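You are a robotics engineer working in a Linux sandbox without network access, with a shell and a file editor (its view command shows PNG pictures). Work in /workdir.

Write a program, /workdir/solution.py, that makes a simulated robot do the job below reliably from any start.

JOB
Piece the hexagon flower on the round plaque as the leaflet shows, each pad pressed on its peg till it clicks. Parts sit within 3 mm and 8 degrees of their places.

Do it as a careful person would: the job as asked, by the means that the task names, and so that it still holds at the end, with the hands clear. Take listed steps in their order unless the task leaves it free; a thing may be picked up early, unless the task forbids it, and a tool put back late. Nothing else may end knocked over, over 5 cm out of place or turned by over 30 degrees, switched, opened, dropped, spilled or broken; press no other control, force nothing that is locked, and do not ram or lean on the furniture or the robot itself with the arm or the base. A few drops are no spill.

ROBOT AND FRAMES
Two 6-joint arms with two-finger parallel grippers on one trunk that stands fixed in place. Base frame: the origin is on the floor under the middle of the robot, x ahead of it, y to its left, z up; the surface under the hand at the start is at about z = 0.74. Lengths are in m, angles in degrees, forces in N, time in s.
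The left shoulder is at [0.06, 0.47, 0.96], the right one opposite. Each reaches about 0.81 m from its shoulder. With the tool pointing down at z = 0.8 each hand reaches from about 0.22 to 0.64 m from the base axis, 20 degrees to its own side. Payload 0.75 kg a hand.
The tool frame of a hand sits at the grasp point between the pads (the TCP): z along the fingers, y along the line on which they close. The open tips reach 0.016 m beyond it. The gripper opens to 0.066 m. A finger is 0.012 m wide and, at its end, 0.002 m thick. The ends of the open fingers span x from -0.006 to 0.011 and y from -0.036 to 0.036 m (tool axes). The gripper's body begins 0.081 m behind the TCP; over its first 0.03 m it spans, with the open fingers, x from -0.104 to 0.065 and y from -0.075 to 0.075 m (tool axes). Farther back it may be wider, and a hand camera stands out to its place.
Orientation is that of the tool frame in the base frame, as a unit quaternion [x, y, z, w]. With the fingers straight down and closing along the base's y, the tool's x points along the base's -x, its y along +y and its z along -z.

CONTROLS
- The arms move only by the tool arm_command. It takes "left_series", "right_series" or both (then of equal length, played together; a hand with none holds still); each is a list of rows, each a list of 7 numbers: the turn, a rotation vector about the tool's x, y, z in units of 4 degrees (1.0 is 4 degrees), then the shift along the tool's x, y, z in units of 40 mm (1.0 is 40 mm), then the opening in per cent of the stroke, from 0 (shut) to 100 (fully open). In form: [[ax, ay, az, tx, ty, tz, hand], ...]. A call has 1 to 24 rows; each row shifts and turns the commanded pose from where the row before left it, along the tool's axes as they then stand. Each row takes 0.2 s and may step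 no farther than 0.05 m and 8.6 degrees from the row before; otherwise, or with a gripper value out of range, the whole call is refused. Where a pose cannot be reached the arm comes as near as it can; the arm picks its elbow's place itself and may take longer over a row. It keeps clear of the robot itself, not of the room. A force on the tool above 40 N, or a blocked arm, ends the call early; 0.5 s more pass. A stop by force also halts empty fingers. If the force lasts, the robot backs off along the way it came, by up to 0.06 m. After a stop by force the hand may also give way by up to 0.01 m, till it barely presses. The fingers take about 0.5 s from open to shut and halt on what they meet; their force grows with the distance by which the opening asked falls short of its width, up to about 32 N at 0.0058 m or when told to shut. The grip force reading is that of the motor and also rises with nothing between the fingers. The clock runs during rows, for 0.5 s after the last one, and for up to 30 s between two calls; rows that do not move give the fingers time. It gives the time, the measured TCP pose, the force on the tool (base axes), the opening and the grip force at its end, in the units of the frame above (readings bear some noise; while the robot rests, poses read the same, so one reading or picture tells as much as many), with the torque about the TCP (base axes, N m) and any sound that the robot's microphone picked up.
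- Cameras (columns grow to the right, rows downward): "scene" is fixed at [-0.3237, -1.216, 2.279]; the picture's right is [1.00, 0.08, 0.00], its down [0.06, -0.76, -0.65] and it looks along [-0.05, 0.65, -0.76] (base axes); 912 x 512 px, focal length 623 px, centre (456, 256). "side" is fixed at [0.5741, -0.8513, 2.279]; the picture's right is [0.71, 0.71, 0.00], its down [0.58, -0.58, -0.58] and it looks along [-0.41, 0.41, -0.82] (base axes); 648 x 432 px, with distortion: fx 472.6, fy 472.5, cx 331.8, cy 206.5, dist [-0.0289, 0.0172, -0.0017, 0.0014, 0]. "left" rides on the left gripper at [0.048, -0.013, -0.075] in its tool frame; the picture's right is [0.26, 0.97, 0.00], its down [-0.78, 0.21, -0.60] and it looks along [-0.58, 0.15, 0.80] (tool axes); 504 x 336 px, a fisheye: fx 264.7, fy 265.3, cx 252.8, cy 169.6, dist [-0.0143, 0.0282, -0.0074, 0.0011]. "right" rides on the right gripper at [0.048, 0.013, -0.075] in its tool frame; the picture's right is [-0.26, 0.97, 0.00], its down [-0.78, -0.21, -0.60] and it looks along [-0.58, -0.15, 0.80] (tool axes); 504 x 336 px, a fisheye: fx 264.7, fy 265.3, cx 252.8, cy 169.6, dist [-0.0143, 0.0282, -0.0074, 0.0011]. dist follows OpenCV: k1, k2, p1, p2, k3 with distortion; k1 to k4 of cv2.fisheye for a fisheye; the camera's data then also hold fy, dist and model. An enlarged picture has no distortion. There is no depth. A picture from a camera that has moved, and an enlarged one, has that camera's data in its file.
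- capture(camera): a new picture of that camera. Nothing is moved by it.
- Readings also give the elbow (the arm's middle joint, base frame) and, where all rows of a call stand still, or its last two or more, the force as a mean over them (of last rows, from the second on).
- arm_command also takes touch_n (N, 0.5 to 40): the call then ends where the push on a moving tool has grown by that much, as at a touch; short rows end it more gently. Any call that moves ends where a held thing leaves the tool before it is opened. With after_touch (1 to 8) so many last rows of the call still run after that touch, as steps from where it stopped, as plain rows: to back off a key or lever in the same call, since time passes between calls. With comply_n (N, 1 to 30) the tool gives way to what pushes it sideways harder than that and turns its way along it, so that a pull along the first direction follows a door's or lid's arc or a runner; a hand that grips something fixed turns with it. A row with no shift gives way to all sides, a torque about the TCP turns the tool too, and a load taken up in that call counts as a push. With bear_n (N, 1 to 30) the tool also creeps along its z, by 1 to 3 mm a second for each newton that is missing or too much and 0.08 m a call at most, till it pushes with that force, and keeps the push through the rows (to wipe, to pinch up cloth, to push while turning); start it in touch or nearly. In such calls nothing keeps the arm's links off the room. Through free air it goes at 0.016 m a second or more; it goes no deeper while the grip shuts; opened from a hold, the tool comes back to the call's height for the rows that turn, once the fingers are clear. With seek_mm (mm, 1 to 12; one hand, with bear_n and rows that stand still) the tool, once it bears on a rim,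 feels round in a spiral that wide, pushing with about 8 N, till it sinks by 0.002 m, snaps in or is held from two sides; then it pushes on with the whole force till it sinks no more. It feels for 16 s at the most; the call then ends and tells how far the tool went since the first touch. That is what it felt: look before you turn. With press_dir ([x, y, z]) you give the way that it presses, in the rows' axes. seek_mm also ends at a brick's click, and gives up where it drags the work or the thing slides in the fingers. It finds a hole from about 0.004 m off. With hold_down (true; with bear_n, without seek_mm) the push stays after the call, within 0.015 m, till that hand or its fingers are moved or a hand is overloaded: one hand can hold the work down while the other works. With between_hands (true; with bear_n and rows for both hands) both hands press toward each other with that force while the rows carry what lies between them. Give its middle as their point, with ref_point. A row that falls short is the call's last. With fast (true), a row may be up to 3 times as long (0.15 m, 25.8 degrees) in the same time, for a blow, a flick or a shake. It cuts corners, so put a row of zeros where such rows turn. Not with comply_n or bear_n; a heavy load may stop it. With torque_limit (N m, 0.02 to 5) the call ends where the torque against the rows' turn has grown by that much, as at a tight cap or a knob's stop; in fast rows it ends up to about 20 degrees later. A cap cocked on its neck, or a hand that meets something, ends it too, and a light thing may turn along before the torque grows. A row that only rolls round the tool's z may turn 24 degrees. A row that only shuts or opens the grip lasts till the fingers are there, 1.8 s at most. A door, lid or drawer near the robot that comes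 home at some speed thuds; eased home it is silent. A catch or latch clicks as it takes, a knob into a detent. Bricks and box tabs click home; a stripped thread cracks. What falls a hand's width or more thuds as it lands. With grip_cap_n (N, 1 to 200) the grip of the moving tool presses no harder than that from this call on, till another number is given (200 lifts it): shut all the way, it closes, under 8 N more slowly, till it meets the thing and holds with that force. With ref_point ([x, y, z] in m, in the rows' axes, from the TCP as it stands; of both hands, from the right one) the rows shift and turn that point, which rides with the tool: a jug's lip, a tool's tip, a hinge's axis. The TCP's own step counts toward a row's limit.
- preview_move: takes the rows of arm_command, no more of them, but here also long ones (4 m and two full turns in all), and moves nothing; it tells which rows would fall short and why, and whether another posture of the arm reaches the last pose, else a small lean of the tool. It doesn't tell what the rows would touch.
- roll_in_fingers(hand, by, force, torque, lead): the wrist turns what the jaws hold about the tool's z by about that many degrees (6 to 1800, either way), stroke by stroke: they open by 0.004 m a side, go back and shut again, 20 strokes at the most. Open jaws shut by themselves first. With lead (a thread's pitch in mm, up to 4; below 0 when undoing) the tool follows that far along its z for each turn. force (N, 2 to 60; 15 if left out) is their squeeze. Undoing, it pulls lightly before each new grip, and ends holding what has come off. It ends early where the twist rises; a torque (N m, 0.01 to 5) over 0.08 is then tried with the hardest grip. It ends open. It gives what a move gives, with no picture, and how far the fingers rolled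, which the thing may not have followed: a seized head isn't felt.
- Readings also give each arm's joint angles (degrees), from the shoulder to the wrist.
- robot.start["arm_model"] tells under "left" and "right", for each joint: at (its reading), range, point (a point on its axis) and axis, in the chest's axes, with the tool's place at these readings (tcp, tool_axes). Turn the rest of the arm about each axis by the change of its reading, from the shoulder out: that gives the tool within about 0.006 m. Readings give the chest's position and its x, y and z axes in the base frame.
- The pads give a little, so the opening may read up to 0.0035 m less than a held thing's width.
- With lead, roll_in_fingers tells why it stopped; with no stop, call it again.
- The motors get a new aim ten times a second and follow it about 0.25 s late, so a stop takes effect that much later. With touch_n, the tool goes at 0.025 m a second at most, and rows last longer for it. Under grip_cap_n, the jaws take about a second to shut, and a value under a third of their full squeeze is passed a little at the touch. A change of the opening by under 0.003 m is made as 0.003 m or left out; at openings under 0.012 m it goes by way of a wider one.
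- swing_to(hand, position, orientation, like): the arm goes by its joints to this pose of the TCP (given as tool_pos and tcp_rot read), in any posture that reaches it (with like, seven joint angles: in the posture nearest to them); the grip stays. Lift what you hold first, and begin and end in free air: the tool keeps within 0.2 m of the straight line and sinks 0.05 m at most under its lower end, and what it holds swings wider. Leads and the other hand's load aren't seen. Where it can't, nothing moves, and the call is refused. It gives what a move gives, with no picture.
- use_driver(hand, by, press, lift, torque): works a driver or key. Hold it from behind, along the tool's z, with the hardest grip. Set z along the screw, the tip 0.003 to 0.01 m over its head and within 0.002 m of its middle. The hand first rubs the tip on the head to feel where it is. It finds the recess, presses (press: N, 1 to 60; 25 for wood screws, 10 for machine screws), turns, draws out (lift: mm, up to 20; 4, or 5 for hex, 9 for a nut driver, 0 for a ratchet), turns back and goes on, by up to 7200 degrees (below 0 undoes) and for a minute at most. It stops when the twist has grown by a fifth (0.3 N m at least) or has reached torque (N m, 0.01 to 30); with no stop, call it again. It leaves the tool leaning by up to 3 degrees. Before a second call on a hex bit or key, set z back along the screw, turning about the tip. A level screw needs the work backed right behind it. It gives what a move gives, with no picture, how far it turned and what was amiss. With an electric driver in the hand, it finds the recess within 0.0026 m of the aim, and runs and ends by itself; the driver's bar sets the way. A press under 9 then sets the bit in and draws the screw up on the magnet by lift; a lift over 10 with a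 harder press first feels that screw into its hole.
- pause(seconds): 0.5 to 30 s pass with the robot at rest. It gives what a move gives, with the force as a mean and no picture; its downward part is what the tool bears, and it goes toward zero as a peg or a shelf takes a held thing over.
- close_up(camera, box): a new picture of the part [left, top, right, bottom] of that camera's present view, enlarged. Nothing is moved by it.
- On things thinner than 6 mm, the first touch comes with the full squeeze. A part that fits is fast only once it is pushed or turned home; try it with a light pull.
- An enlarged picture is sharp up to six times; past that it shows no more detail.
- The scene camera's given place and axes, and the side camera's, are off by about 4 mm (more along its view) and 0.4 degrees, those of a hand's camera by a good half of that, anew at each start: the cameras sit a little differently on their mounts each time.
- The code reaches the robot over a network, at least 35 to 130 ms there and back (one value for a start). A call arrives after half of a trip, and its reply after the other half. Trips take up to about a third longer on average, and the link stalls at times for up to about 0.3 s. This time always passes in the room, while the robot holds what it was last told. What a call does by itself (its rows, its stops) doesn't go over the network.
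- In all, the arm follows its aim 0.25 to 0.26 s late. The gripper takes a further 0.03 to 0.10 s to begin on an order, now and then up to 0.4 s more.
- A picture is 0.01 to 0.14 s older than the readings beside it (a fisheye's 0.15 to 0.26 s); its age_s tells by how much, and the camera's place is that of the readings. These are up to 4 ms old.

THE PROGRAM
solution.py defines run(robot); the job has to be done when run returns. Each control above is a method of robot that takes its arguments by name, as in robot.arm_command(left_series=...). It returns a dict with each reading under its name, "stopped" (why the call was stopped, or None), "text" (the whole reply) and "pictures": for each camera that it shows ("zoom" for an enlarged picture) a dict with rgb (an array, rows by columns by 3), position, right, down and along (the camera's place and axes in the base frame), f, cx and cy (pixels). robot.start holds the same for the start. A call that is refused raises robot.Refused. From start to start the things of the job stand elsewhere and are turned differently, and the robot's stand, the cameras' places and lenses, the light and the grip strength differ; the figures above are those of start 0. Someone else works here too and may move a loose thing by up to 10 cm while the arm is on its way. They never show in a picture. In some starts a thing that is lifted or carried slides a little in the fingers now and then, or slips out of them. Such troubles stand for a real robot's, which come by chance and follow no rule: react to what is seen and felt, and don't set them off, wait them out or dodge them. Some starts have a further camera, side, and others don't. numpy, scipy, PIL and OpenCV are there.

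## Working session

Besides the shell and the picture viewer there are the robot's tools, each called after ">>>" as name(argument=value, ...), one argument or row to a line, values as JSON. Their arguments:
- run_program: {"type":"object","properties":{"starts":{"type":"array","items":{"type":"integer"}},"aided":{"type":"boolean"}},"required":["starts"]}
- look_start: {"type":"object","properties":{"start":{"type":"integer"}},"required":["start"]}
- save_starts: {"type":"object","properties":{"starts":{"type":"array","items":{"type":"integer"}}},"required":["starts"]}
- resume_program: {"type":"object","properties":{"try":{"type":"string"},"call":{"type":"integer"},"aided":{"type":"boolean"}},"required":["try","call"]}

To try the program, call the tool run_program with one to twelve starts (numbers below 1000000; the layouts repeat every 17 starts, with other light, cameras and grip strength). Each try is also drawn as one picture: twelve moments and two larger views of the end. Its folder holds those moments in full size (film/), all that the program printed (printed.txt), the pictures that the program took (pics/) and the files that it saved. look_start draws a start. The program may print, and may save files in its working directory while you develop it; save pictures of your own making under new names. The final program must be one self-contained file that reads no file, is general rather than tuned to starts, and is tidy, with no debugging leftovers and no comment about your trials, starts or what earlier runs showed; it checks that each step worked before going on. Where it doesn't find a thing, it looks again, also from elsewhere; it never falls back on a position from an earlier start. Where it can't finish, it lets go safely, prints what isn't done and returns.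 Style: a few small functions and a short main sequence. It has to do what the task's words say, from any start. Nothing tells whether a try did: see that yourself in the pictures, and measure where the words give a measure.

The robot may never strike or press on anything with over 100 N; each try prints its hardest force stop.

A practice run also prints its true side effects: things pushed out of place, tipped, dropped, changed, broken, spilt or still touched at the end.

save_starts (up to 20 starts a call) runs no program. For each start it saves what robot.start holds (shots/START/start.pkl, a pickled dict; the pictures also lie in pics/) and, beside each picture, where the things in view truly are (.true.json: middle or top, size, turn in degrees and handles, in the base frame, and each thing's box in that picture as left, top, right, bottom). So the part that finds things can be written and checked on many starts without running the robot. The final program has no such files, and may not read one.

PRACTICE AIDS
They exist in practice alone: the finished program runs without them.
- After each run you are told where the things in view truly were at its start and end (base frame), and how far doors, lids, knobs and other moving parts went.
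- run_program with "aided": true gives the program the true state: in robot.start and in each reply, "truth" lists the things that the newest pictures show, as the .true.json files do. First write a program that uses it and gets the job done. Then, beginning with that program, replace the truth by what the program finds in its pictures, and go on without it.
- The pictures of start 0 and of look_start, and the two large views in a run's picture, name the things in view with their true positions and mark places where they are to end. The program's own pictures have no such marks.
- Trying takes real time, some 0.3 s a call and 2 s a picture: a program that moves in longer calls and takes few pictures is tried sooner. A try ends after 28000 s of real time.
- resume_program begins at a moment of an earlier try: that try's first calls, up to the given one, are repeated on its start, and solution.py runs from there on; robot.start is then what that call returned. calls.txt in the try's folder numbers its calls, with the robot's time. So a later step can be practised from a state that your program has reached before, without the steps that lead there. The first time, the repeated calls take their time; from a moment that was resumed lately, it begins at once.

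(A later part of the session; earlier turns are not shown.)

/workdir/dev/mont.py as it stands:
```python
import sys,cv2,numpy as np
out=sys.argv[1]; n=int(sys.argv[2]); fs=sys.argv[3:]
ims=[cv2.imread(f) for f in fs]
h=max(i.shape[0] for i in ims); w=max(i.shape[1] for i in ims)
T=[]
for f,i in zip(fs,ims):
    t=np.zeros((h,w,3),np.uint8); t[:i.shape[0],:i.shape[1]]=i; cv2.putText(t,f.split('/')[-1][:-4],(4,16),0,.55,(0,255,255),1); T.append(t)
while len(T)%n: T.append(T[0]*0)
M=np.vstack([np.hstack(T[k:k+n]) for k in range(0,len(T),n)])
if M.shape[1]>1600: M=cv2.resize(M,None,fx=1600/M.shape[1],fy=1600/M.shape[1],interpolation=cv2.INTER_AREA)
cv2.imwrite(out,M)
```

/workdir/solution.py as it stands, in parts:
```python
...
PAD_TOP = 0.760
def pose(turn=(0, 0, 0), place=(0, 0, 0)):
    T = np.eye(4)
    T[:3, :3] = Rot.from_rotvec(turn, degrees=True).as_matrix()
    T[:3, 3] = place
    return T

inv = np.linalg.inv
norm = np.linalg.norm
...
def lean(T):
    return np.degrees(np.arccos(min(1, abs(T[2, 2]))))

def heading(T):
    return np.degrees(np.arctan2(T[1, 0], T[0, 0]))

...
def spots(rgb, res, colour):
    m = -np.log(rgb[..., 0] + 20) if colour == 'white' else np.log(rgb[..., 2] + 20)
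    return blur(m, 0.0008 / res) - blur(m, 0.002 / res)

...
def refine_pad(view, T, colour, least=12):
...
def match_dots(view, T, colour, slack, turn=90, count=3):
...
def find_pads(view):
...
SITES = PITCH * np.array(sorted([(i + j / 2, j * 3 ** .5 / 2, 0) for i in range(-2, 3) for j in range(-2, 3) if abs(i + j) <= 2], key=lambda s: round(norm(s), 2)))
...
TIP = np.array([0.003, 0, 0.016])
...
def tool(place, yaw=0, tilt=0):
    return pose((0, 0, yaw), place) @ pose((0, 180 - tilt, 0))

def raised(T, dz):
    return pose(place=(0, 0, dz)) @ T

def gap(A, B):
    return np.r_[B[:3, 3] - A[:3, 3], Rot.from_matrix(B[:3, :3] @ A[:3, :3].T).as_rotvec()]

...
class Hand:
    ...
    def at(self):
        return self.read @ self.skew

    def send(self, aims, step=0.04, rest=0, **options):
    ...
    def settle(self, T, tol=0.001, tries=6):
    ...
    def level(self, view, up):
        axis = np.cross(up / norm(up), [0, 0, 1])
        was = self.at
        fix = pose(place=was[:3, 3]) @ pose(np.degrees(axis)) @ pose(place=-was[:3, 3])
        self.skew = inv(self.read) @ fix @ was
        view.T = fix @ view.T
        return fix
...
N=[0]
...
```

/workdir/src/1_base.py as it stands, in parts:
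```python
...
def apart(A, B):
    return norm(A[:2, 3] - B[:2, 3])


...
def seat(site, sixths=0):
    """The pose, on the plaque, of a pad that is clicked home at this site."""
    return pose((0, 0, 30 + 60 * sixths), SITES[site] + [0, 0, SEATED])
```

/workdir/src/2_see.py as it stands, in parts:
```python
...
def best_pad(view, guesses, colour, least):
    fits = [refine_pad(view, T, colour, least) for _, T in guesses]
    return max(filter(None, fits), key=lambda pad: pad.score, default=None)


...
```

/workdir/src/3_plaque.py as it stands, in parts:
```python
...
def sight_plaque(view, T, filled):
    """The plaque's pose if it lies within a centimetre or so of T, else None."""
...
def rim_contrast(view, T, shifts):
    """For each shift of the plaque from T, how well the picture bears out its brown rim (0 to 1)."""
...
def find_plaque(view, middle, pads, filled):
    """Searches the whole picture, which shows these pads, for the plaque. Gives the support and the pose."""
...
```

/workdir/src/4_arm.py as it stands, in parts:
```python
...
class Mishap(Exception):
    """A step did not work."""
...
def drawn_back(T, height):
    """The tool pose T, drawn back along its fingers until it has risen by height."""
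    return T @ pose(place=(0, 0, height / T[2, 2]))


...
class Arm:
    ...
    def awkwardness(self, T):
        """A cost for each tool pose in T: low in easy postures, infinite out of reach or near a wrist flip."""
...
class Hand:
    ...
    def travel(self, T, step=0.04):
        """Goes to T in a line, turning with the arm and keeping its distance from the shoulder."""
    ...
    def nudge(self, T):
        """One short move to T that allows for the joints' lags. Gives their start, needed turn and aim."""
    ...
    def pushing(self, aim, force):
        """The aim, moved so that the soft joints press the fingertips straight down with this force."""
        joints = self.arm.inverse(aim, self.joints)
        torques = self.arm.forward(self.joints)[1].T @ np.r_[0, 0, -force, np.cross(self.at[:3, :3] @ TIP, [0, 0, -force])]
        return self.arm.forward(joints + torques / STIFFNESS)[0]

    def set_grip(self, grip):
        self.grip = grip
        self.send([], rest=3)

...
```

```bash
cd /workdir && cat > src/5_job.py <<'E'
# ---------------------------------------------------------------- the job

# The ways to hold a knob, in the pad's frame. A tilted hand reaches farther.
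GRASPS = np.array([[tool((0, 0, 0.002 + 0.005 * abs(np.sin(np.radians(tilt)))), yaw, tilt) @ pose(place=-TIP)
                    for yaw in range(0, 360, 15)] for tilt in (-10, 0, 8, 15, 21, 26, 31, 36)])
FRONT = np.array([-0.104, 0, -0.095, 1])  # the part of the hand that stands out farthest, in tool axes
BACK = np.array([(0.065, 0, -0.08, 1), (0.03, 0.075, -0.08, 1), (0.03, -0.075, -0.08, 1)])
TRUNK_FRONT = 0.17
LOOK_HEIGHT = 0.07
RELAY_COST = 4
SURVEYS = [(0.35, 0.98, 8), (0.27, 0.95, 16), (0.38, 0.93, 0), (0.3, 0.91, 11)]  # radius, height, first bearing

Move = namedtuple('Move', 'cost hand pad grasp site spot')


class Job:
    """What is known of the things, and the steps that are done with them."""

    def __init__(self, robot):
        self.hands = [Hand(robot, side) for side in ('left', 'right')]
        self.hand = None  # the hand that is out over the table
        self.held = None  # the pad in that hand, with its pose in tool axes
        self.plaque, self.filled = None, {}  # filled: how each seated pad is turned, by its site
        self.pads, self.spots = [], []  # loose pads, and flat places that pads have left
        self.leaflet = np.inf  # the foot of the leaflet's stand lies no nearer than this x
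        self.unsure, self.surveys, self.mishaps = True, 0, 0

    def next_sites(self):
        """The empty sites of the leaflet's present step."""
        empty = [site for site in range(len(SITES)) if site not in self.filled]
        return [site for site in empty if COLOURS[site] == COLOURS[empty[0]]]

    def next_pads(self):
        return [pad for pad in self.pads if pad.colour == COLOURS[self.next_sites()[0]]]

    def on_plaque(self, T):
        return apart(T, self.plaque) < PLAQUE_RADIUS + 0.015

    def park(self, hand):
        hand.send([raised(hand.aim, max(0, 0.9 - hand.aim[2, 3]))])
        hand.travel(tool(hand.arm.shoulder * [1, 0.95, 1] + [0.26, 0, 0.02]))

    def use(self, hand):
        if self.hand not in (None, hand):
            self.park(self.hand)
        self.hand = hand

    # ---- finding things

    def survey(self):
        """Looks over the whole table with both hands, each time from other places."""
        radius, height, first = SURVEYS[self.surveys % len(SURVEYS)]
        self.surveys += 1
        sights = []
        for hand in sorted(self.hands, key=lambda hand: hand is not self.hand):
            self.use(hand)
            hand.grip = OPEN
            for bearing in np.arange(first, -76, -16) * np.sign(hand.arm.shoulder[1]):
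                turned = pose((0, 0, bearing), hand.arm.shoulder * [1, 1, 0])
                hand.travel(turned @ tool((radius, 0, height), 0, -25))
                view, middle = hand.look(), turned @ pose(place=(radius + 0.1, 0, PAD_TOP))
                pads = find_pads(view, middle, 0.28)
                if len(pads) > 2:
                    fix = hand.level(view, np.median([pad.pose[:3, 2] for pad in pads], axis=0))
                    pads = [pad._replace(pose=fix @ pad.pose) for pad in pads]
                sights.append((view, pads, *find_plaque(view, middle, pads, self.filled)))
        *_, support, plaque = max(sights, key=lambda sight: sight[2])
        if support < 25:
            raise Mishap('the plaque was not found')
        self.plaque, self.leaflet = plaque, min(self.leaflet, plaque[0, 3] + PLAQUE_RADIUS + 0.04)
        loose = [pad for view, pads, *_ in sights for pad in self.loose_pads(view, pads)]
        for pad in sorted(loose, key=lambda pad: pad.score):
            self.note(pad)
        self.unsure = False

    def loose_pads(self, view, pads):
        """Those of the pads in a picture that are not seated on the plaque."""
        beside = [pad for pad in pads if not self.on_plaque(pad.pose)]
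        plaque = None if len(beside) == len(pads) else locate_plaque(view, self.plaque, self.filled)
        if plaque is None:
            return beside
        seats = [plaque @ seat(site) for site in self.filled]
        return [pad for pad in pads if all(norm(gap(pad.pose, S)[:3]) > 0.009 for S in seats)]

    def note(self, pad):
        self.forget(pad)
        self.pads.append(pad)
        self.spots = [spot for spot in self.spots if apart(spot, pad.pose) > 0.06]

    def forget(self, pad):
        self.pads = [other for other in self.pads if apart(other.pose, pad.pose) > 0.035 or other.colour != pad.colour]

    def look_at_pad(self, known):
        """Finds the pad again from close by."""
        view = self.hand.look()
        pads = find_pads(view, known.pose, 0.05)
        pads = self.loose_pads(view, [pad for pad in pads if pad.colour == known.colour and apart(pad.pose, known.pose) < 0.035])
        self.forget(known)
        if not pads:
            self.unsure = True
            raise Mishap(f'a {known.colour} pad is not where it was')
        T = pads[0].pose
        T = T @ pose((0, 0, 180 * round(heading(inv(T) @ known.pose) / 180)))
        if lean(known.pose) < 5 and lean(T) < 7:
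            T = self.hand.level(view, T[:3, 2]) @ T
        self.note(known._replace(pose=T))
        if abs(heading(inv(T) @ known.pose)) > 20:
            raise Mishap(f'a {known.colour} pad has turned')
        return known._replace(pose=T)

    def look_at_plaque(self, view):
        plaque = locate_plaque(view, self.plaque, self.filled)
        if plaque is None or lean(plaque) > 10:
            self.unsure = True
            raise Mishap('the plaque is not where it was')
        self.plaque = self.hand.level(view, plaque[:3, 2]) @ plaque

    def look_at_held(self, view):
        """Measures how the pad lies in the fingers now."""
        hand, colour = self.hand, self.held.colour
        for swings in ((0,), (-24, -12, 12, 24)):
            planes = [hand.at @ pose((0, swing, 0), (0, 0, 0.008)) @ pose(place=(0, 0, -0.008)) @ self.held.pose for swing in swings]
            guesses = [(0, planes[0])] + [guess for T in planes for guess in match_dots(view, T, colour, 8, 3, turn=30)]
            pad = best_pad(view, guesses, colour, 6)
            if hand.holding and pad and pad.score > 10 and abs((inv(hand.at) @ pad.pose)[1, 3]) < 0.003:
                self.held = pad._replace(pose=inv(hand.at) @ pad.pose)
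                return
        raise Mishap(f'the {colour} pad is not well in the fingers')

    # ---- planning

    def costs(self, hand, tools, site=None):
        """How ill these tool poses suit the hand, the room around it and, at a site, its camera's view of the plaque."""
        front, back = tools @ FRONT, (tools @ BACK.T)[..., 0, :].min(-1)
        cost = (hand.arm.awkwardness(tools) + ((TRUNK_FRONT - back) / 0.015).clip(0) ** 2
                + ((front[..., 0] - self.leaflet - 0.5 * (front[..., 2] - PAD_TOP)) / 0.015).clip(0) ** 2)
        if site is not None:
            outward = self.plaque[:3, :3] @ SITES[site] / norm(SITES[-1])
            cost += 2 * (tools[..., :3, 0] @ outward + 0.2).clip(0) ** 2
        return cost

    def best_move(self, pad, site=None, spot=None):
        """The best hand and grasp to bring the pad to a site or a spot. After mishaps, chance has a say in it."""
        goal, moves = spot if site is None else self.plaque @ seat(site), []
        for hand in self.hands:
            put = self.costs(hand, goal @ GRASPS, site).reshape(len(GRASPS), 6, -1).min(1)
            cost = self.costs(hand, pad.pose @ GRASPS) + np.tile(put, 6) + self.mishaps * np.random.rand(*GRASPS.shape[:2])
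            moves.append(Move(cost.min(), hand, pad, GRASPS.reshape(-1, 4, 4)[cost.argmin()], site, spot))
        return min(moves, key=lambda move: move.cost)

    def plan(self):
        """Shares the pads out among the sites, by way of a spot where need be, and gives the move to begin with."""
        pads, sites = self.next_pads(), self.next_sites()
        onward = [[self.best_move(Pad(spot, None, 0), site).cost for spot in self.spots] for site in sites]
        moves = []
        for pad in pads:
            relays = [self.best_move(pad, spot=spot) for spot in self.spots]
            moves.append([min([self.best_move(pad, site)]
                              + [move._replace(cost=move.cost + RELAY_COST + cost) for move, cost in zip(relays, costs)],
                              key=lambda move: move.cost) for site, costs in zip(sites, onward)])
        costs = np.reshape([[min(move.cost, 100) for move in row] for row in moves], (len(pads), len(sites)))
        chosen = [moves[i][j] for i, j in zip(*linear_sum_assignment(costs)) if costs[i, j] < 100]
        if not chosen:
            self.unsure = True
            raise Mishap(f'no {COLOURS[sites[0]]} pad can be brought to its peg')
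        return min(chosen, key=lambda move: move.cost - 100 * self.on_plaque(move.pad.pose))

    def easiest_turn(self, goal, site=None):
        """By how many sixths of a turn the held pad is best turned at the goal, and what that costs."""
        tools = np.array([goal @ pose((0, 0, 60 * sixths)) @ inv(self.held.pose) for sixths in range(6)])
        costs = self.costs(self.hand, tools, site)
        return int(costs.argmin()), costs.min()

    # ---- handling pads

    def take(self, hand, pad, grasp):
        self.use(hand)
        hand.grip = AJAR
        hand.travel(drawn_back(pad.pose @ grasp, LOOK_HEIGHT))
        pad = self.look_at_pad(pad)
        hand.travel(drawn_back(pad.pose @ grasp, 0.028), step=0.02)
        hand.settle(drawn_back(pad.pose @ grasp, 0.028), 0.002, tries=2)
        pad = self.look_at_pad(pad)
        hand.settle(drawn_back(pad.pose @ grasp, 0.008), 0.0015, tries=3)
        if hand.settle(pad.pose @ grasp, 0.001) > 0.003:
            raise Mishap(f'the {hand.side} hand does not get to the knob')
        hand.set_grip(SHUT)
        if not hand.holding:
            raise Mishap('the fingers missed the knob')
        self.forget(pad)
        self.held = pad._replace(pose=inv(grasp))
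        if lean(pad.pose) < 3 and not self.on_plaque(pad.pose):
            self.spots.append(pad.pose)
        hand.send([raised(hand.aim, LOOK_HEIGHT)], step=0.02)

    def let_go(self):
        self.hand.set_grip(AJAR)
        self.held = None
        self.hand.send([raised(self.hand.aim, 0.035)], step=0.02)

    def set_down(self, spot):
        """Lays the held pad on a spot, after a look at whether that is still free."""
        hand = self.hand
        goal = spot @ pose((0, 0, 60 * self.easiest_turn(spot)[0])) @ inv(self.held.pose)
        hand.travel(drawn_back(goal, LOOK_HEIGHT))
        pads = [pad for pad in find_pads(hand.look(), spot, 0.08) if pad.pose[2, 3] < spot[2, 3] + 0.02]
        if any(apart(pad.pose, spot) < 0.055 for pad in pads) or self.on_plaque(spot):
            self.spots = [other for other in self.spots if other is not spot]
            raise Mishap('the spot for the pad is not free')
        hand.travel(raised(goal, 0.035), step=0.02)
        hand.settle(raised(goal, 0.014), 0.002, tries=3)
        for height in np.arange(0.008, -0.02, -0.004):
            hand.nudge(raised(goal, height))
            if hand.at[2, 3] > goal[2, 3] + height + 0.0035:
                break
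        self.note(self.held._replace(pose=hand.at @ self.held.pose))
        self.let_go()

    def press(self, goal):
        """Lowers the held pad between its neighbours onto the peg and presses ever harder. True once it clicks."""
        hand = self.hand
        hand.clicked = False
        hand.settle(raised(goal, 0.014), 0.0008)
        hand.settle(raised(goal, 0.008), 0.0008, tries=3)
        hand.nudge(goal)
        aim = hand.aim
        for force in (8, 15, 21, 26, 31, 35):
            pushed = hand.send([hand.pushing(aim, force)], step=0.008)
            if hand.clicked or not pushed or hand.at[2, 3] - goal[2, 3] > 0.65 * (PERCHED - SEATED):
                break
        hand.send([aim], step=0.015)
        return hand.clicked

    def put_on_peg(self, site):
        hand, sixths = self.hand, self.easiest_turn(self.plaque @ seat(site), site)[0]

        def look():
            view = hand.look()
            self.look_at_plaque(view)
            self.look_at_held(view)
            return self.plaque @ seat(site, sixths) @ inv(self.held.pose)

        hand.travel(drawn_back(self.plaque @ seat(site, sixths) @ inv(self.held.pose), LOOK_HEIGHT))
        goal = look()
        for _ in range(6):
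            if self.costs(hand, goal) == np.inf:
                raise Mishap('the peg is out of reach')
            if apart(hand.at, goal) > 0.008:
                hand.travel(raised(goal, 0.04), step=0.02)
            hand.settle(raised(goal, 0.02), 0.0015, tries=3)
            goal = look()
            if apart(hand.at, goal) < 0.004 and self.press(goal):
                self.let_go()
                return self.confirm(site, sixths, goal)
        raise Mishap('the pad does not click')

    def confirm(self, site, sixths, goal):
        """Checks by sight that the pad which has clicked sits in its place."""
        self.filled[site] = sixths
        for height in (LOOK_HEIGHT, 0.12):
            self.hand.travel(drawn_back(goal, height))
            view = self.hand.look()
            self.look_at_plaque(view)
            pad = refine_pad(view, self.plaque @ seat(site, sixths), COLOURS[site], 10)
            if pad and norm(gap(pad.pose, self.plaque @ seat(site))[:3]) < 0.002:
                return
        del self.filled[site]
        self.unsure = True
        raise Mishap('the pad does not sit on its peg')

    def recover(self):
        """Gets the working hand empty and up, laying down what it holds."""
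        hand = self.hand
        for _ in range(3):
            try:
                hand.send([raised(hand.aim, max(0, 0.85 - hand.aim[2, 3]))], step=0.02, rest=2)
                if self.held and hand.holding:
                    self.set_down(min(self.spots, key=lambda spot: self.easiest_turn(spot)[1]))
                    hand.send([raised(hand.aim, 0.04)])
                break
            except Mishap as mishap:
                print(mishap)
        self.unsure |= self.held is not None
        self.held = None
        hand.set_grip(AJAR)

    def step(self):
        if self.unsure or not self.next_pads():
            self.survey()
        move = self.plan()
        self.take(move.hand, move.pad, move.grasp)
        if move.site is None:
            self.set_down(move.spot)
            self.hand.send([raised(self.hand.aim, 0.04)])
        else:
            self.put_on_peg(move.site)
            self.mishaps = 0


def run(robot):
    job = Job(robot)
    for hand in job.hands:
        job.park(hand)
    while job.next_sites() and job.mishaps < 8:
        try:
            job.step()
        except Mishap as mishap:
            print(mishap)
            job.mishaps += 1
            job.recover()
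    job.park(job.hand)
    missing = [COLOURS[site] for site in range(len(SITES)) if site not in job.filled]
    print(f'Not done, still to be pressed on: {", ".join(missing)}' if missing else 'All pads are clicked home.')
E
cat >> src/3_plaque.py <<'E'
def locate_plaque(view, T, filled):
    """The plaque's pose if it lies at T or has only shifted from there, else None. The rim has to agree."""
    for angle in (None, 0, -6, 6):
        if angle == 0:
            shifts = 0.004 * np.mgrid[-30:31, -30:31, :1].reshape(3, -1).T
            contrast = rim_contrast(view, T, shifts)
            T = T @ pose(place=shifts[contrast > contrast.max() - 0.03].mean(0))
        found = sight_plaque(view, T @ pose((0, 0, angle or 0)), filled)
        if found is not None and rim_contrast(view, found, [(0, 0, 0)])[0] > 0.4:
            return found


E
cat > dev/dbg.py <<'E'


# ======== development instrumentation (not part of the final program)
import pickle, time, sys, traceback
np.set_printoptions(precision=1, suppress=True, linewidth=220)
LOG = open('log.txt', 'w'); N = [0]; J = [None]; T0 = time.time(); STAT = dict(press=0, fail=0, stops=0, relays=0); LASTV = [None]
def log(*a): print(*a, file=LOG, flush=True)
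def desc(T): return '%s%s' % ((T[:3, 3] * 1e3).round(1), np.r_[np.degrees(T[:2, 2]), heading(T)].round(1))
def wrap(cls, name, after=None, before=None):
    f = getattr(cls, name)
    def g(self, *a, **k):
        if before: before(self, *a, **k)
        r = f(self, *a, **k)
        if after: after(self, r, *a, **k)
        return r
    setattr(cls, name, g)
def _take(h, r, reply):
    h.reply = reply
    extra = [l for l in reply.get('text', '').split('\n') if l.startswith(('heard', 'stopped', 'row', 'left:', 'right:')) or 'short' in l]
    if extra and 'pictures' in reply and not reply['pictures']: log('      !!', reply['clock'], extra, 'F', reply[h.side + '_contact_force'])
    if reply.get('stopped'): STAT['stops'] += 1
wrap(Hand, 'take', _take)
def _look(h, v):
    N[0] += 1; j = J[0]; LASTV[0] = v
    pic = {k: x for k, x in v.lens.items() if k != 'rgb'}
    ok, png = cv2.imencode('.png', v.lens['rgb'][..., ::-1]); open('%03d.png' % N[0], 'wb').write(png.tobytes())
    pickle.dump(dict(pic=pic, cam=v.camera, at=h.at, plaque=j.plaque, filled=dict(j.filled), held=j.held and tuple(j.held), pads=[tuple(p) for p in j.pads]), open('%03d.pkl' % N[0], 'wb'))
    log('  look %03d' % N[0], h.side, 't=%.0f real=%.0f' % (h.reply['clock'], time.time() - T0), 'q', h.joints.round(0), 'skew', Rotation.from_matrix(h.skew[:3, :3]).as_rotvec(degrees=True))
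wrap(Hand, 'look', _look)
wrap(Job, '__init__', lambda j, r, robot: J.__setitem__(0, j))
wrap(Job, 'survey', lambda j, r: log('SURVEY plaque', desc(j.plaque), len(j.pads), 'pads', *['\n     %s %.0f %s' % (p.colour, p.score, desc(p.pose)) for p in sorted(j.pads, key=lambda p: p.colour)]))
def _plan(j, m):
    STAT['relays'] += m.site is None
    log('PLAN', m.hand.side, m.pad.colour, desc(m.pad.pose), 'tilt %.0f' % lean(m.grasp), 'cost %.1f' % m.cost, 'site', m.site, '' if m.site is not None else desc(m.spot))
wrap(Job, 'plan', _plan)
wrap(Job, 'look_at_pad', lambda j, r, k: log('    pad', desc(r.pose), 'moved', gap(k.pose, r.pose)[:3] * 1e3))
def _plq0(j, v): j.was = j.plaque
wrap(Job, 'look_at_plaque', lambda j, r, v: log('    plaque', desc(j.plaque), 'moved', gap(j.was, j.plaque)[:3] * 1e3, 'support', STAT.get('sup'), 'rim %.2f' % rim_contrast(v, j.plaque, [(0, 0, 0)])[0]), _plq0)
def _held0(j, v): j.washeld = j.held.pose
wrap(Job, 'look_at_held', lambda j, r, v: log('    held %.0f' % j.held.score, desc(j.held.pose), 'change', desc(inv(j.washeld) @ j.held.pose)), _held0)
_sp = settle_plaque
def settle_plaque(*a):
    r = _sp(*a); STAT['sup'] = int(r[0]); return r
def _nudge0(h, T): h.nudges = getattr(h, 'nudges', 0) + 1
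wrap(Hand, 'nudge', None, _nudge0)
def _settle0(h, *a, **k): h.nudges = 0
wrap(Hand, 'settle', lambda h, r, T, *a, **k: log('      settle n=%d' % h.nudges, gap(T, h.at)[:3] * 1e3, '%.1f deg' % np.degrees(norm(gap(T, h.at)[3:]))), _settle0)
GOAL = [None]
wrap(Hand, 'pushing', None, lambda h, aim, force: log('      before %d N: off' % force, gap(GOAL[0], h.at)[:3] * 1e3, 'F', h.reply[h.side + '_contact_force']))
def _press(j, r, goal):
    STAT['press'] += 1; STAT['fail'] += not r; log('    PRESS', r, 'off', gap(goal, j.hand.at)[:3] * 1e3)
wrap(Job, 'press', _press, lambda j, goal: GOAL.__setitem__(0, goal))
def _confirm(j, r, site, sixths, goal):
    pad = refine_pad(LASTV[0], j.plaque @ seat(site, sixths), COLOURS[site], 10)
    log('    SEATED', site, desc(inv(j.plaque @ seat(site, sixths)) @ pad.pose))
wrap(Job, 'confirm', _confirm)
wrap(Job, 'recover', None, lambda j: log('RECOVER', repr(sys.exc_info()[1]), 'pic', N[0], 'width', j.hand.reply[j.hand.side + '_grip_width']))
_run = run
def run(robot):
    try: _run(robot)
    except Exception: log(traceback.format_exc()); print(traceback.format_exc()[-400:])
    print(STAT, 'pics', N[0], 'real %.0f' % (time.time() - T0))
E
cat > mk.sh <<'E'
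#!/bin/bash
cd /workdir; cat src/[1-5]_*.py > solution.py; [ "$1" = dbg ] && cat dev/dbg.py >> solution.py; python3 -m py_compile solution.py && wc -l solution.py
E
chmod +x mk.sh; ./mk.sh dbg
```

```text
986 solution.py
```

>>> run_program(
  starts=[2],
)

```text
start 2: the program ran to its end; ended at 2211 s after 1726 calls; force stops 0; side effects: none; picture: runs/008_start2/film.png
truly, at the start (base frame, m): round plaque middle [0.385, 0.125, 0.751], turned -91.0 degrees; hexagon pad middle [0.224, 0.381, 0.761], turned -98.0 degrees; hexagon pad middle [0.311, -0.076, 0.761], turned -90.0 degrees; hexagon pad middle [0.465, 0.529, 0.761], turned 121.0 degrees; hexagon pad middle [0.234, -0.076, 0.761], turned -90.0 degrees; hexagon pad middle [0.4, -0.134, 0.761], turned 166.0 degrees; hexagon pad middle [0.344, 0.52, 0.761], turned -112.0 degrees; hexagon pad middle [0.387, 0.433, 0.761], turned -98.0 degrees; hexagon pad middle [0.492, 0.307, 0.758], turned -132.0 degrees; hexagon pad middle [0.235, 0.454, 0.761], turned -98.0 degrees; hexagon pad middle [0.311, -0.224, 0.761], turned -90.0 degrees; hexagon pad middle [0.245, 0.528, 0.761], turned -98.0 degrees; hexagon pad middle [0.431, -0.246, 0.761], turned 77.0 degrees; hexagon pad middle [0.234, -0.15, 0.761], turned -90.0 degrees; hexagon pad middle [0.488, -0.107, 0.761], turned 0.0 degrees; hexagon pad middle [0.397, 0.323, 0.761], turned 148.0 degrees
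truly, at the end (base frame, m): round plaque middle [0.384, 0.126, 0.751], turned -91.0 degrees; hexagon pad middle [0.384, 0.126, 0.769], turned -91.0 degrees; hexagon pad middle [0.383, 0.078, 0.769], turned -91.0 degrees; hexagon pad middle [0.385, 0.174, 0.769], turned 89.0 degrees; hexagon pad middle [0.425, 0.101, 0.769], turned -32.0 degrees; hexagon pad middle [0.342, 0.102, 0.769], turned -151.0 degrees; hexagon pad middle [0.426, 0.149, 0.769], turned -151.0 degrees; hexagon pad middle [0.343, 0.15, 0.769], turned 150.0 degrees; hexagon pad middle [0.427, 0.197, 0.769], turned -151.0 degrees; hexagon pad middle [0.386, 0.222, 0.769], turned -90.0 degrees; hexagon pad middle [0.467, 0.124, 0.769], turned 29.0 degrees; hexagon pad middle [0.302, 0.175, 0.769], turned 148.0 degrees; hexagon pad middle [0.425, 0.053, 0.769], turned 30.0 degrees; hexagon pad middle [0.487, -0.108, 0.761], turned 2.0 degrees; hexagon pad middle [0.301, 0.127, 0.769], turned 29.0 degrees; hexagon pad middle [0.467, 0.076, 0.769], turned 149.0 degrees
no yellow pad can be brought to its peg
the plaque is not where it was
the plaque is not where it was
the plaque is not where it was
a green pad is not where it was
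a green pad is not where it was
the plaque is not where it was
the plaque is not where it was
the plaque is not where it was
a green pad is not where it was
the plaque is not where it was
the plaque is not where it was
a green pad is not where it was
the plaque is not where it was
the plaque is not where it was
the plaque is not where it was
Not done, still to be pressed on: green
{'press': 19, 'fail': 1, 'stops': 0, 'relays': 1, 'sup': 10} pics 334 real 2146
```

```bash
cd /workdir
R=runs/008_start2; grep -n -E "PLAN|RECOVER|PRESS|SURVEY" $R/log.txt | cut -c1-170; sed -n '/^PLAN/,$p' $R/log.txt | head -48 | cut -c1-170
```

```text
13:SURVEY plaque [386.5 127.8 763.5][ 0.  -0.5 27.8] 17 pads 
31:RECOVER Mishap('no yellow pad can be brought to its peg') pic 12 width 0.066
44:SURVEY plaque [384.  125.4 763.5][-0.   0.  27.6] 19 pads 
64:PLAN left yellow [224.9 384.5 759.9][-0.1 -0.2 -9.5] tilt 10 cost 0.6 site 0 
88:    PRESS True off [-0.4  0.2 -0.5]
92:PLAN left red [343.5 516.3 761.4][ -1.4   0.  -23.4] tilt 0 cost 0.0 site 6 
113:    PRESS True off [ 0.2 -0.3  0.4]
117:PLAN left red [464.6 522.7 760.6][ 0.9 -0.1 30.4] tilt 0 cost 0.2 site 4 
138:    PRESS True off [ 0.3  0.1 -0.1]
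142:PLAN left red [230.4 -69.2 761.4][-0.   0.3 -0.4] tilt 8 cost 0.4 site 5 
163:    PRESS True off [-0.9  0.2  0.1]
167:PLAN left red [387.3 431.7 761.2][-0.7 -0.1 -9.2] tilt 0 cost 0.4 site 2 
188:    PRESS True off [0.3 0.  0.1]
192:PLAN left red [309.4 -70.6 759.6][ 0.  -0.2 -0.2] tilt 8 cost 0.9 site 3 
211:    PRESS True off [ 0.3  0.5 -0. ]
215:PLAN right red [ 398.  -129.1  759.4][ 0.6  0.2 75.9] tilt 21 cost 3.2 site 1 
234:    PRESS True off [0.3 1.2 0.2]
238:PLAN left white [493.7 304.7 759.5][ 13.7  -4.4 -45.7] tilt 8 cost 0.4 site 11 
259:    PRESS True off [-0.1  0.6  0.5]
263:PLAN left white [311.2 444.1 761. ][ 0.9 -1.7 -9.3] tilt 0 cost 0.4 site 9 
283:    PRESS True off [ 0.4  0.7 -0.7]
287:PLAN right white [ 211.7 -222.9  759.2][  0.8   2.4 -42.5] tilt 10 cost 2.5 site 8 
313:    PRESS True off [-0.2  0.1 -0.7]
317:PLAN right white [ 488.  -104.5  759.9][ -1.2  -0.5 -89.7] tilt 21 cost 3.2 site 7 
338:    PRESS True off [-0.1 -0.5  0. ]
342:PLAN right white [ 431.3 -243.1  758.3][ -0.    0.6 -13.6] tilt 21 cost 3.6 site 10 
361:    PRESS True off [-0.5 -0.5  0.7]
365:PLAN right white [ 309.  -218.8  758.6][-0.6  0.5 -0.4] tilt 0 cost 4.5 site None [236.7 -73.6 761.3][ 0.  -0.  -1.7]
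375:PLAN left white [237.2 -71.4 760.3][-0.2 -0.5 58. ] tilt 8 cost 0.3 site 12 
396:    PRESS True off [ 0.5 -0.4 -0.8]
400:PLAN left green [301.3 371.8 761.5][ 0.6 -2.8 -9.4] tilt 0 cost 0.0 site 18 
419:    PRESS True off [-0.2 -0.  -0.1]
423:PLAN left green [396.9 322.5 762. ][ 0.1 -0.4 57. ] tilt 8 cost 0.3 site 17 
441:    PRESS False off [-0.3 -2.3  6.9]
451:    PRESS True off [-0.2  0.2  0.8]
455:PLAN left green [244.2 526.5 761.4][ 1.   0.3 -9.5] tilt 0 cost 0.3 site 16 
472:RECOVER Mishap('the plaque is not where it was') pic 110 width 0.0154
485:SURVEY plaque [386.9 128.  763.7][-0.5 -0.1 28.1] 4 pads 
490:PLAN left green [386.9 430.6 762.7][ 1.9 -0.3 -9.4] tilt 0 cost 0.3 site 16 
503:RECOVER Mishap('the plaque is not where it was') pic 125 width 0.0154
518:SURVEY plaque [386.1 127.4 764. ][-0.2  0.2 28.5] 5 pads 
524:PLAN left green [309.6 442.4 761.7][ 1.7  0.2 -9.9] tilt 0 cost 0.5 site 14 
545:    PRESS True off [-0.6 -0.8 -0.9]
549:PLAN left green [235.2 456.5 760.8][ 0.2 -0.6 -9.5] tilt 0 cost 0.6 site 16 
562:RECOVER Mishap('the plaque is not where it was') pic 147 width 0.0155
577:SURVEY plaque [386.6 129.3 762.6][ 0. -0. 29.] 6 pads 
584:PLAN left green [305.4 182.8 756.3][ 0.   0.  58.2] tilt 0 cost 0.2 site 13 
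586:RECOVER Mishap('a green pad is not where it was') pic 161 width 0.0365
599:SURVEY plaque [385.7 128.8 762.3][ 0.3  0.1 29. ] 5 pads 
605:PLAN left green [465.2 192.8 788.8][18.2  0.8 56.3] tilt 0 cost 0.9 site 15 
607:RECOVER Mishap('a green pad is not where it was') pic 174 width 0.0365
618:SURVEY plaque [385.7 128.7 762.7][ 0.3 -0.  29.1] 4 pads 
623:PLAN left green [388.7 433.9 762.1][ 0.5  1.2 -8.3] tilt 0 cost 0.2 site 16 
636:RECOVER Mishap('the plaque is not where it was') pic 188 width 0.0155
651:SURVEY plaque [387.6 128.3 764.2][-0.3  0.3 29. ] 5 pads 
657:PLAN left green [388.3 432.7 760.9][-0.7  0.4 -7.8] tilt 10 cost 0.9 site 16 
666:RECOVER Mishap('the plaque is not where it was') pic 204 width 0.0156
681:SURVEY plaque [388.8 129.3 763.9][-0.6 -0.2 28.9] 6 pads 
688:PLAN left green [243.3 530.3 762.4][ 0.3 -0.2 -9.7] tilt 0 cost 0.7 site 16 
708:    PRESS True off [0.2 0.2 0.3]
712:PLAN right green [ 310.6 -142.1  759.4][-1.9  0.   0.7] tilt 10 cost 2.1 site 15 
732:    PRESS True off [ 0.1 -0.5 -0.6]
736:PLAN right green [ 233.5 -143.3  759.1][0.  1.  0.9] tilt 15 cost 2.2 site 13 
749:RECOVER Mishap('the plaque is not where it was') pic 231 width 0.0154
764:SURVEY plaque [386.3 132.5 760.4][ 0.3 -0.6 29.4] 5 pads 
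770:PLAN left green [490.   73.  749.6][ -4.8  14.3 -65.7] tilt 0 cost 0.7 site 13 
772:RECOVER Mishap('a green pad is not where it was') pic 245 width 0.036
783:SURVEY plaque [388.  129.2 763.6][-0.4  0.1 29.5] 4 pads 
788:PLAN right green [ 429.8 -239.8  758.6][  2.5  -1.  -73.4] tilt 15 cost 2.1 site 13 
797:RECOVER Mishap('the plaque is not where it was') pic 258 width 0.0154
812:SURVEY plaque [388.2 129.9 764.2][-0.3  0.2 29.5] 4 pads 
817:PLAN right green [ 402.3 -129.5  766. ][-2.2 -0.5 16.3] tilt 15 cost 2.9 site 13 
826:RECOVER Mishap('the plaque is not where it was') pic 274 width 0.0154
841:SURVEY plaque [387.6 130.4 762.8][-0.1 -0.  29.5] 6 pads 
848:PLAN left green [491.   72.2 742.4][-23.8  -2.6   3.2] tilt 8 cost 1.8 site 13 
850:RECOVER Mishap('a green pad is not where it was') pic 288 width 0.036
863:SURVEY plaque [386.5 131.  761.3][ 0.3 -0.2 29.4] 5 pads 
869:PLAN right green [ 391.  -132.   758.6][-1.6  0.8 84.2] tilt 15 cost 2.8 site 13 
878:RECOVER Mishap('the plaque is not where it was') pic 303 width 0.0154
891:SURVEY plaque [387.6 129.2 763.3][-0.2  0.1 29.5] 5 pads 
897:PLAN right green [ 432.1 -240.4  759. ][ 0.5 -1.2 46.3] tilt 15 cost 2.1 site 13 
906:RECOVER Mishap('the plaque is not where it was') pic 317 width 0.0154
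921:SURVEY plaque [388.  129.9 763.9][-0.2  0.2 29.5] 5 pads 
927:PLAN right green [ 396.1 -131.6  761.5][ -0.3   0.1 -89.7] tilt 15 cost 2.6 site 13 
936:RECOVER Mishap('the plaque is not where it was') pic 333 width 0.0155
PLAN left yellow [224.9 384.5 759.9][-0.1 -0.2 -9.5] tilt 10 cost 0.6 site 0 
  look 025 left t=162 real=179 q [ 30.  -4. 140.  -2.  55.  -8.] skew [-0.3 -1.5 -0.1]
    pad [225.9 385.8 760.7][ 0.   0.  -9.4] moved [0.9 1.3 0.8]
      settle n=1 [1.5 0.8 0.3] 0.3 deg
  look 026 left t=165 real=181 q [ 28.   3. 145.  -1.  43. -10.] skew [-1.  -0.9 -0.3]
    pad [224.8 384.2 761.1][-0.  -0.  -9.6] moved [-1.  -1.6  0.3]
      settle n=1 [ 0.4  0.4 -0.4] 0.3 deg
      settle n=1 [0.1 0.4 0. ] 0.2 deg
  look 027 left t=173 real=188 q [45. 41. 67.  2. 83. 12.] skew [-0.3 -1.  -0.1]
    plaque [390.6 126.4 761.6][ 0.  -0.  27.6] moved [ 6.7  1.  -1.9] support 30 rim 0.97
    held 19 [ 2.3  0.3 18.1][ 10.5   0.7 149.5] change [0.4 0.1 0.7][-0.2  0.9  0.1]
      settle n=2 [-0.4  0.6 -1.4] 0.4 deg
  look 028 left t=178 real=192 q [45. 46. 68.  3. 80. 11.] skew [-0.5 -3.6 -0.2]
    plaque [386.4 127.6 762.8][-0.   0.  27.5] moved [-4.2  1.1  1.2] support 30 rim 0.94
    held 20 [ 2.3  0.3 18.1][ 10.4   0.7 149.5] change [-0.  0. -0.][ 0.2 -0.   0. ]
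      settle n=1 [ 0.3  0.4 -2.1] 0.9 deg
  look 029 left t=180 real=195 q [46. 44. 72.  2. 76. 12.] skew [ 0.2 -1.2 -0. ]
    plaque [386.7 127.9 762.7][ 0.   0.  27.5] moved [ 0.3  0.3 -0.1] support 30 rim 0.94
    held 18 [ 2.3  0.3 18.1][ 10.4   1.3 149.7] change [-0. -0. -0.][ 0.3  0.5 -0.2]
      settle n=5 [ 0.6 -0.7  1.9] 0.6 deg
      settle n=1 [-0.1  0.7  1.1] 0.3 deg
      before 8 N: off [-0.3  0.3  1.1] F [4.9, -4.8, 7.4]
      before 15 N: off [0.  0.1 0.8] F [0.9, -1.6, 16.5]
      !! 190.0 ['heard: snap'] F [-2.1, 2.8, 22.9]
    PRESS True off [-0.4  0.2 -0.5]
  look 030 left t=196 real=208 q [46. 44. 65.  1. 85. 13.] skew [-0.  -1.2 -0.1]
    plaque [386.3 127.8 762.6][-0.  -0.  27.7] moved [-0.4 -0.1 -0.1] support 67 rim 0.96
    SEATED 0 [-0.   0.   0.1][-0.3  0.7  0.2]
PLAN left red [343.5 516.3 761.4][ -1.4   0.  -23.4] tilt 0 cost 0.0 site 6 
  look 031 left t=200 real=212 q [ -9.   3. 132.   1.  45.  -3.] skew [ 0.2 -1.  -0. ]
    pad [344.9 521.5 760.7][  0.    0.  -23.9] moved [ 1.4  5.2 -0.6]
      settle n=2 [ 1.2 -2.4  2.8] 1.0 deg
  look 032 left t=204 real=215 q [-11.  10. 131.   3.  40.  -6.] skew [-1.2 -1.8  0. ]
    pad [344.4 520.3 760.7][ -0.   -0.  -23.8] moved [-0.5 -1.2 -0. ]
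      settle n=1 [-1.3 -0.2 -0.4] 0.4 deg
      settle n=5 [-0.9 -0.3 -1. ] 0.3 deg
  look 033 left t=216 real=228 q [40. 34. 78.  1. 69.  7.] skew [-1.2 -1.4  0. ]
    plaque [384.2 129.2 761.8][-0.  -0.  27.4] moved [-2.1  1.4 -0.8] support 41 rim 0.89
    held 16 [ 2.   0.5 16.3][   1.    -1.6 -150.5] change [0.6 0.9 1.7][-0.1 -1.9  0.5]
      settle n=3 [-0.9  1.7 -1.8] 0.5 deg
  look 034 left t=221 real=236 q [40. 39. 82.  2. 61.  6.] skew [ 0.3 -0.6  0. ]
    plaque [385.2 128.9 761.9][ 0.   0.  27.5] moved [ 1.  -0.4  0.1] support 44 rim 0.97
    held 16 [ 2.   0.5 16.3][   1.3   -1.6 -150.6] change [0. 0. 0.][-0.3 -0.1  0.1]
      settle n=5 [ 0.6 -1.4  1. ] 0.4 deg
      settle n=3 [-1.2  0.3 -0.1] 0.2 deg
      before 8 N: off [ 0.6 -0.3  2.2] F [-12.0, 8.9, 3.1]
      before 15 N: off [ 0.8 -0.3  1.7] F [-10.4, 7.3, 11.0]
      before 21 N: off [ 0.8 -0.1  1.4] F [-4.4, 1.2, 17.2]
```

```bash
cd /workdir && R=runs/008_start2; python3 dev/mont.py v/a.png 3 $R/{109,110,147,204,230,231,258,274,303}.png; sed -n 462,472p $R/log.txt | cut -c1-150; sed -n 743,749p $R/log.txt | cut -c1-150; sed -n 13,30p $R/log.txt | tr '\n' ';' | tr -s ' '
```

```text
      settle n=1 [ 0.  -0.2  1.4] 0.9 deg
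  look 108 left t=811 real=812 q [ 35.  20. 103.   1.  57.  46.] skew [-1.2 -0.7 -0.1]
    plaque [382.8 129.4 761.2][ 0.  -0.  27.3] moved [-5.3 -0.5 -0.2] support 135 rim 0.43
    held 19 [ 2.9  0.3 18.8][   0.1    0.  -164. ] change [-0.   0.3 -0.8][-0.1 -0.  -1. ]
      settle n=3 [3.2 2.6 1.6] 0.5 deg
  look 109 left t=816 real=818 q [ 36.  26. 104.  -0.  50.  49.] skew [ 0.8 -0.7 -0.1]
    plaque [382.8 129.1 761.8][-0.  -0.  27.3] moved [-0.  -0.3  0.6] support 86 rim 0.45
    held 21 [ 3.   0.3 18.5][  -0.2   -0.1 -164. ] change [-0.1 -0.1  0.3][ 0.3 -0.   0. ]
      settle n=2 [-0.5  0.4  0.5] 0.4 deg
  look 110 left t=820 real=821 q [ 37.  26. 104.  -0.  51.  50.] skew [ 1.  -0.6 -0.1]
RECOVER Mishap('the plaque is not where it was') pic 110 width 0.0154
      settle n=2 [ 0.1  0.6 -0.4] 0.3 deg
  look 230 right t=1554 real=1513 q [ 62.  44.  60.  11.  63. -46.] skew [-0.8  0.8 -0.1]
    plaque [381.7 131.2 763.8][ 0. -0. 29.] moved [0.5 0.6 0.1] support 211 rim 0.43
    held 21 [ 5.  -0.  18.5][-13.3  -0.3 -75.4] change [ 0.3 -1.2  0.3][ 0.7 -1.5  0.1]
      settle n=2 [0.4 0.  0.7] 0.2 deg
  look 231 right t=1559 real=1519 q [ 64.  53.  54.  10.  61. -44.] skew [-0.3  1.6 -0.2]
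RECOVER Mishap('the plaque is not where it was') pic 231 width 0.0154
SURVEY plaque [386.5 127.8 763.5][ 0. -0.5 27.8] 17 pads ; green 21 [248.8 534.2 761.5][-1.2 -0. -9.1] ; green 31 [303.2 374.3 760.4][ 0.6 0. -9.3] ; green 32 [ 306.3 -143.9 757.8][-0.1 0.9 -0.2] ; green 35 [ 229.1 -144. 760.1][ 0.9 1.9 -0.1] ; green 36 [399.2 324.8 761.8][-0. -1.4 57.1] ; red 30 [ 394.7 -128. 757.7][ 1.4 -0.4 76.1] ; red 31 [306. -70.1 759.5][ 0.4 0.4 -0.3] ; red 33 [227.6 -68.8 758.9][-0.3 0.7 -0.4] ; red 34 [345. 519.1 760. ][ 1.4 -1. -23.6] ; red 35 [388.8 436.1 761.5][ 1.3 1.4 -9.2] ; red 35 [466.2 525.4 760.7][-0.1 0.2 30.2] ; white 19 [ 482.6 -101.4 757. ][ 0.1 -0.4 -89.8] ; white 20 [494.1 305.5 760.9][ 14.6 -3.9 -46. ] ; white 32 [ 430.4 -243.3 759.8][ 0. 1.2 -13.4] ; white 32 [ 210.5 -224.1 759.1][ -2. -1.8 -42. ] ; white 35 [309.7 443.6 760.8][ 0. 0.1 -9.3] ; white 37 [ 309.9 -220.1 758.4][ 1.1 1.1 -0.1];
```

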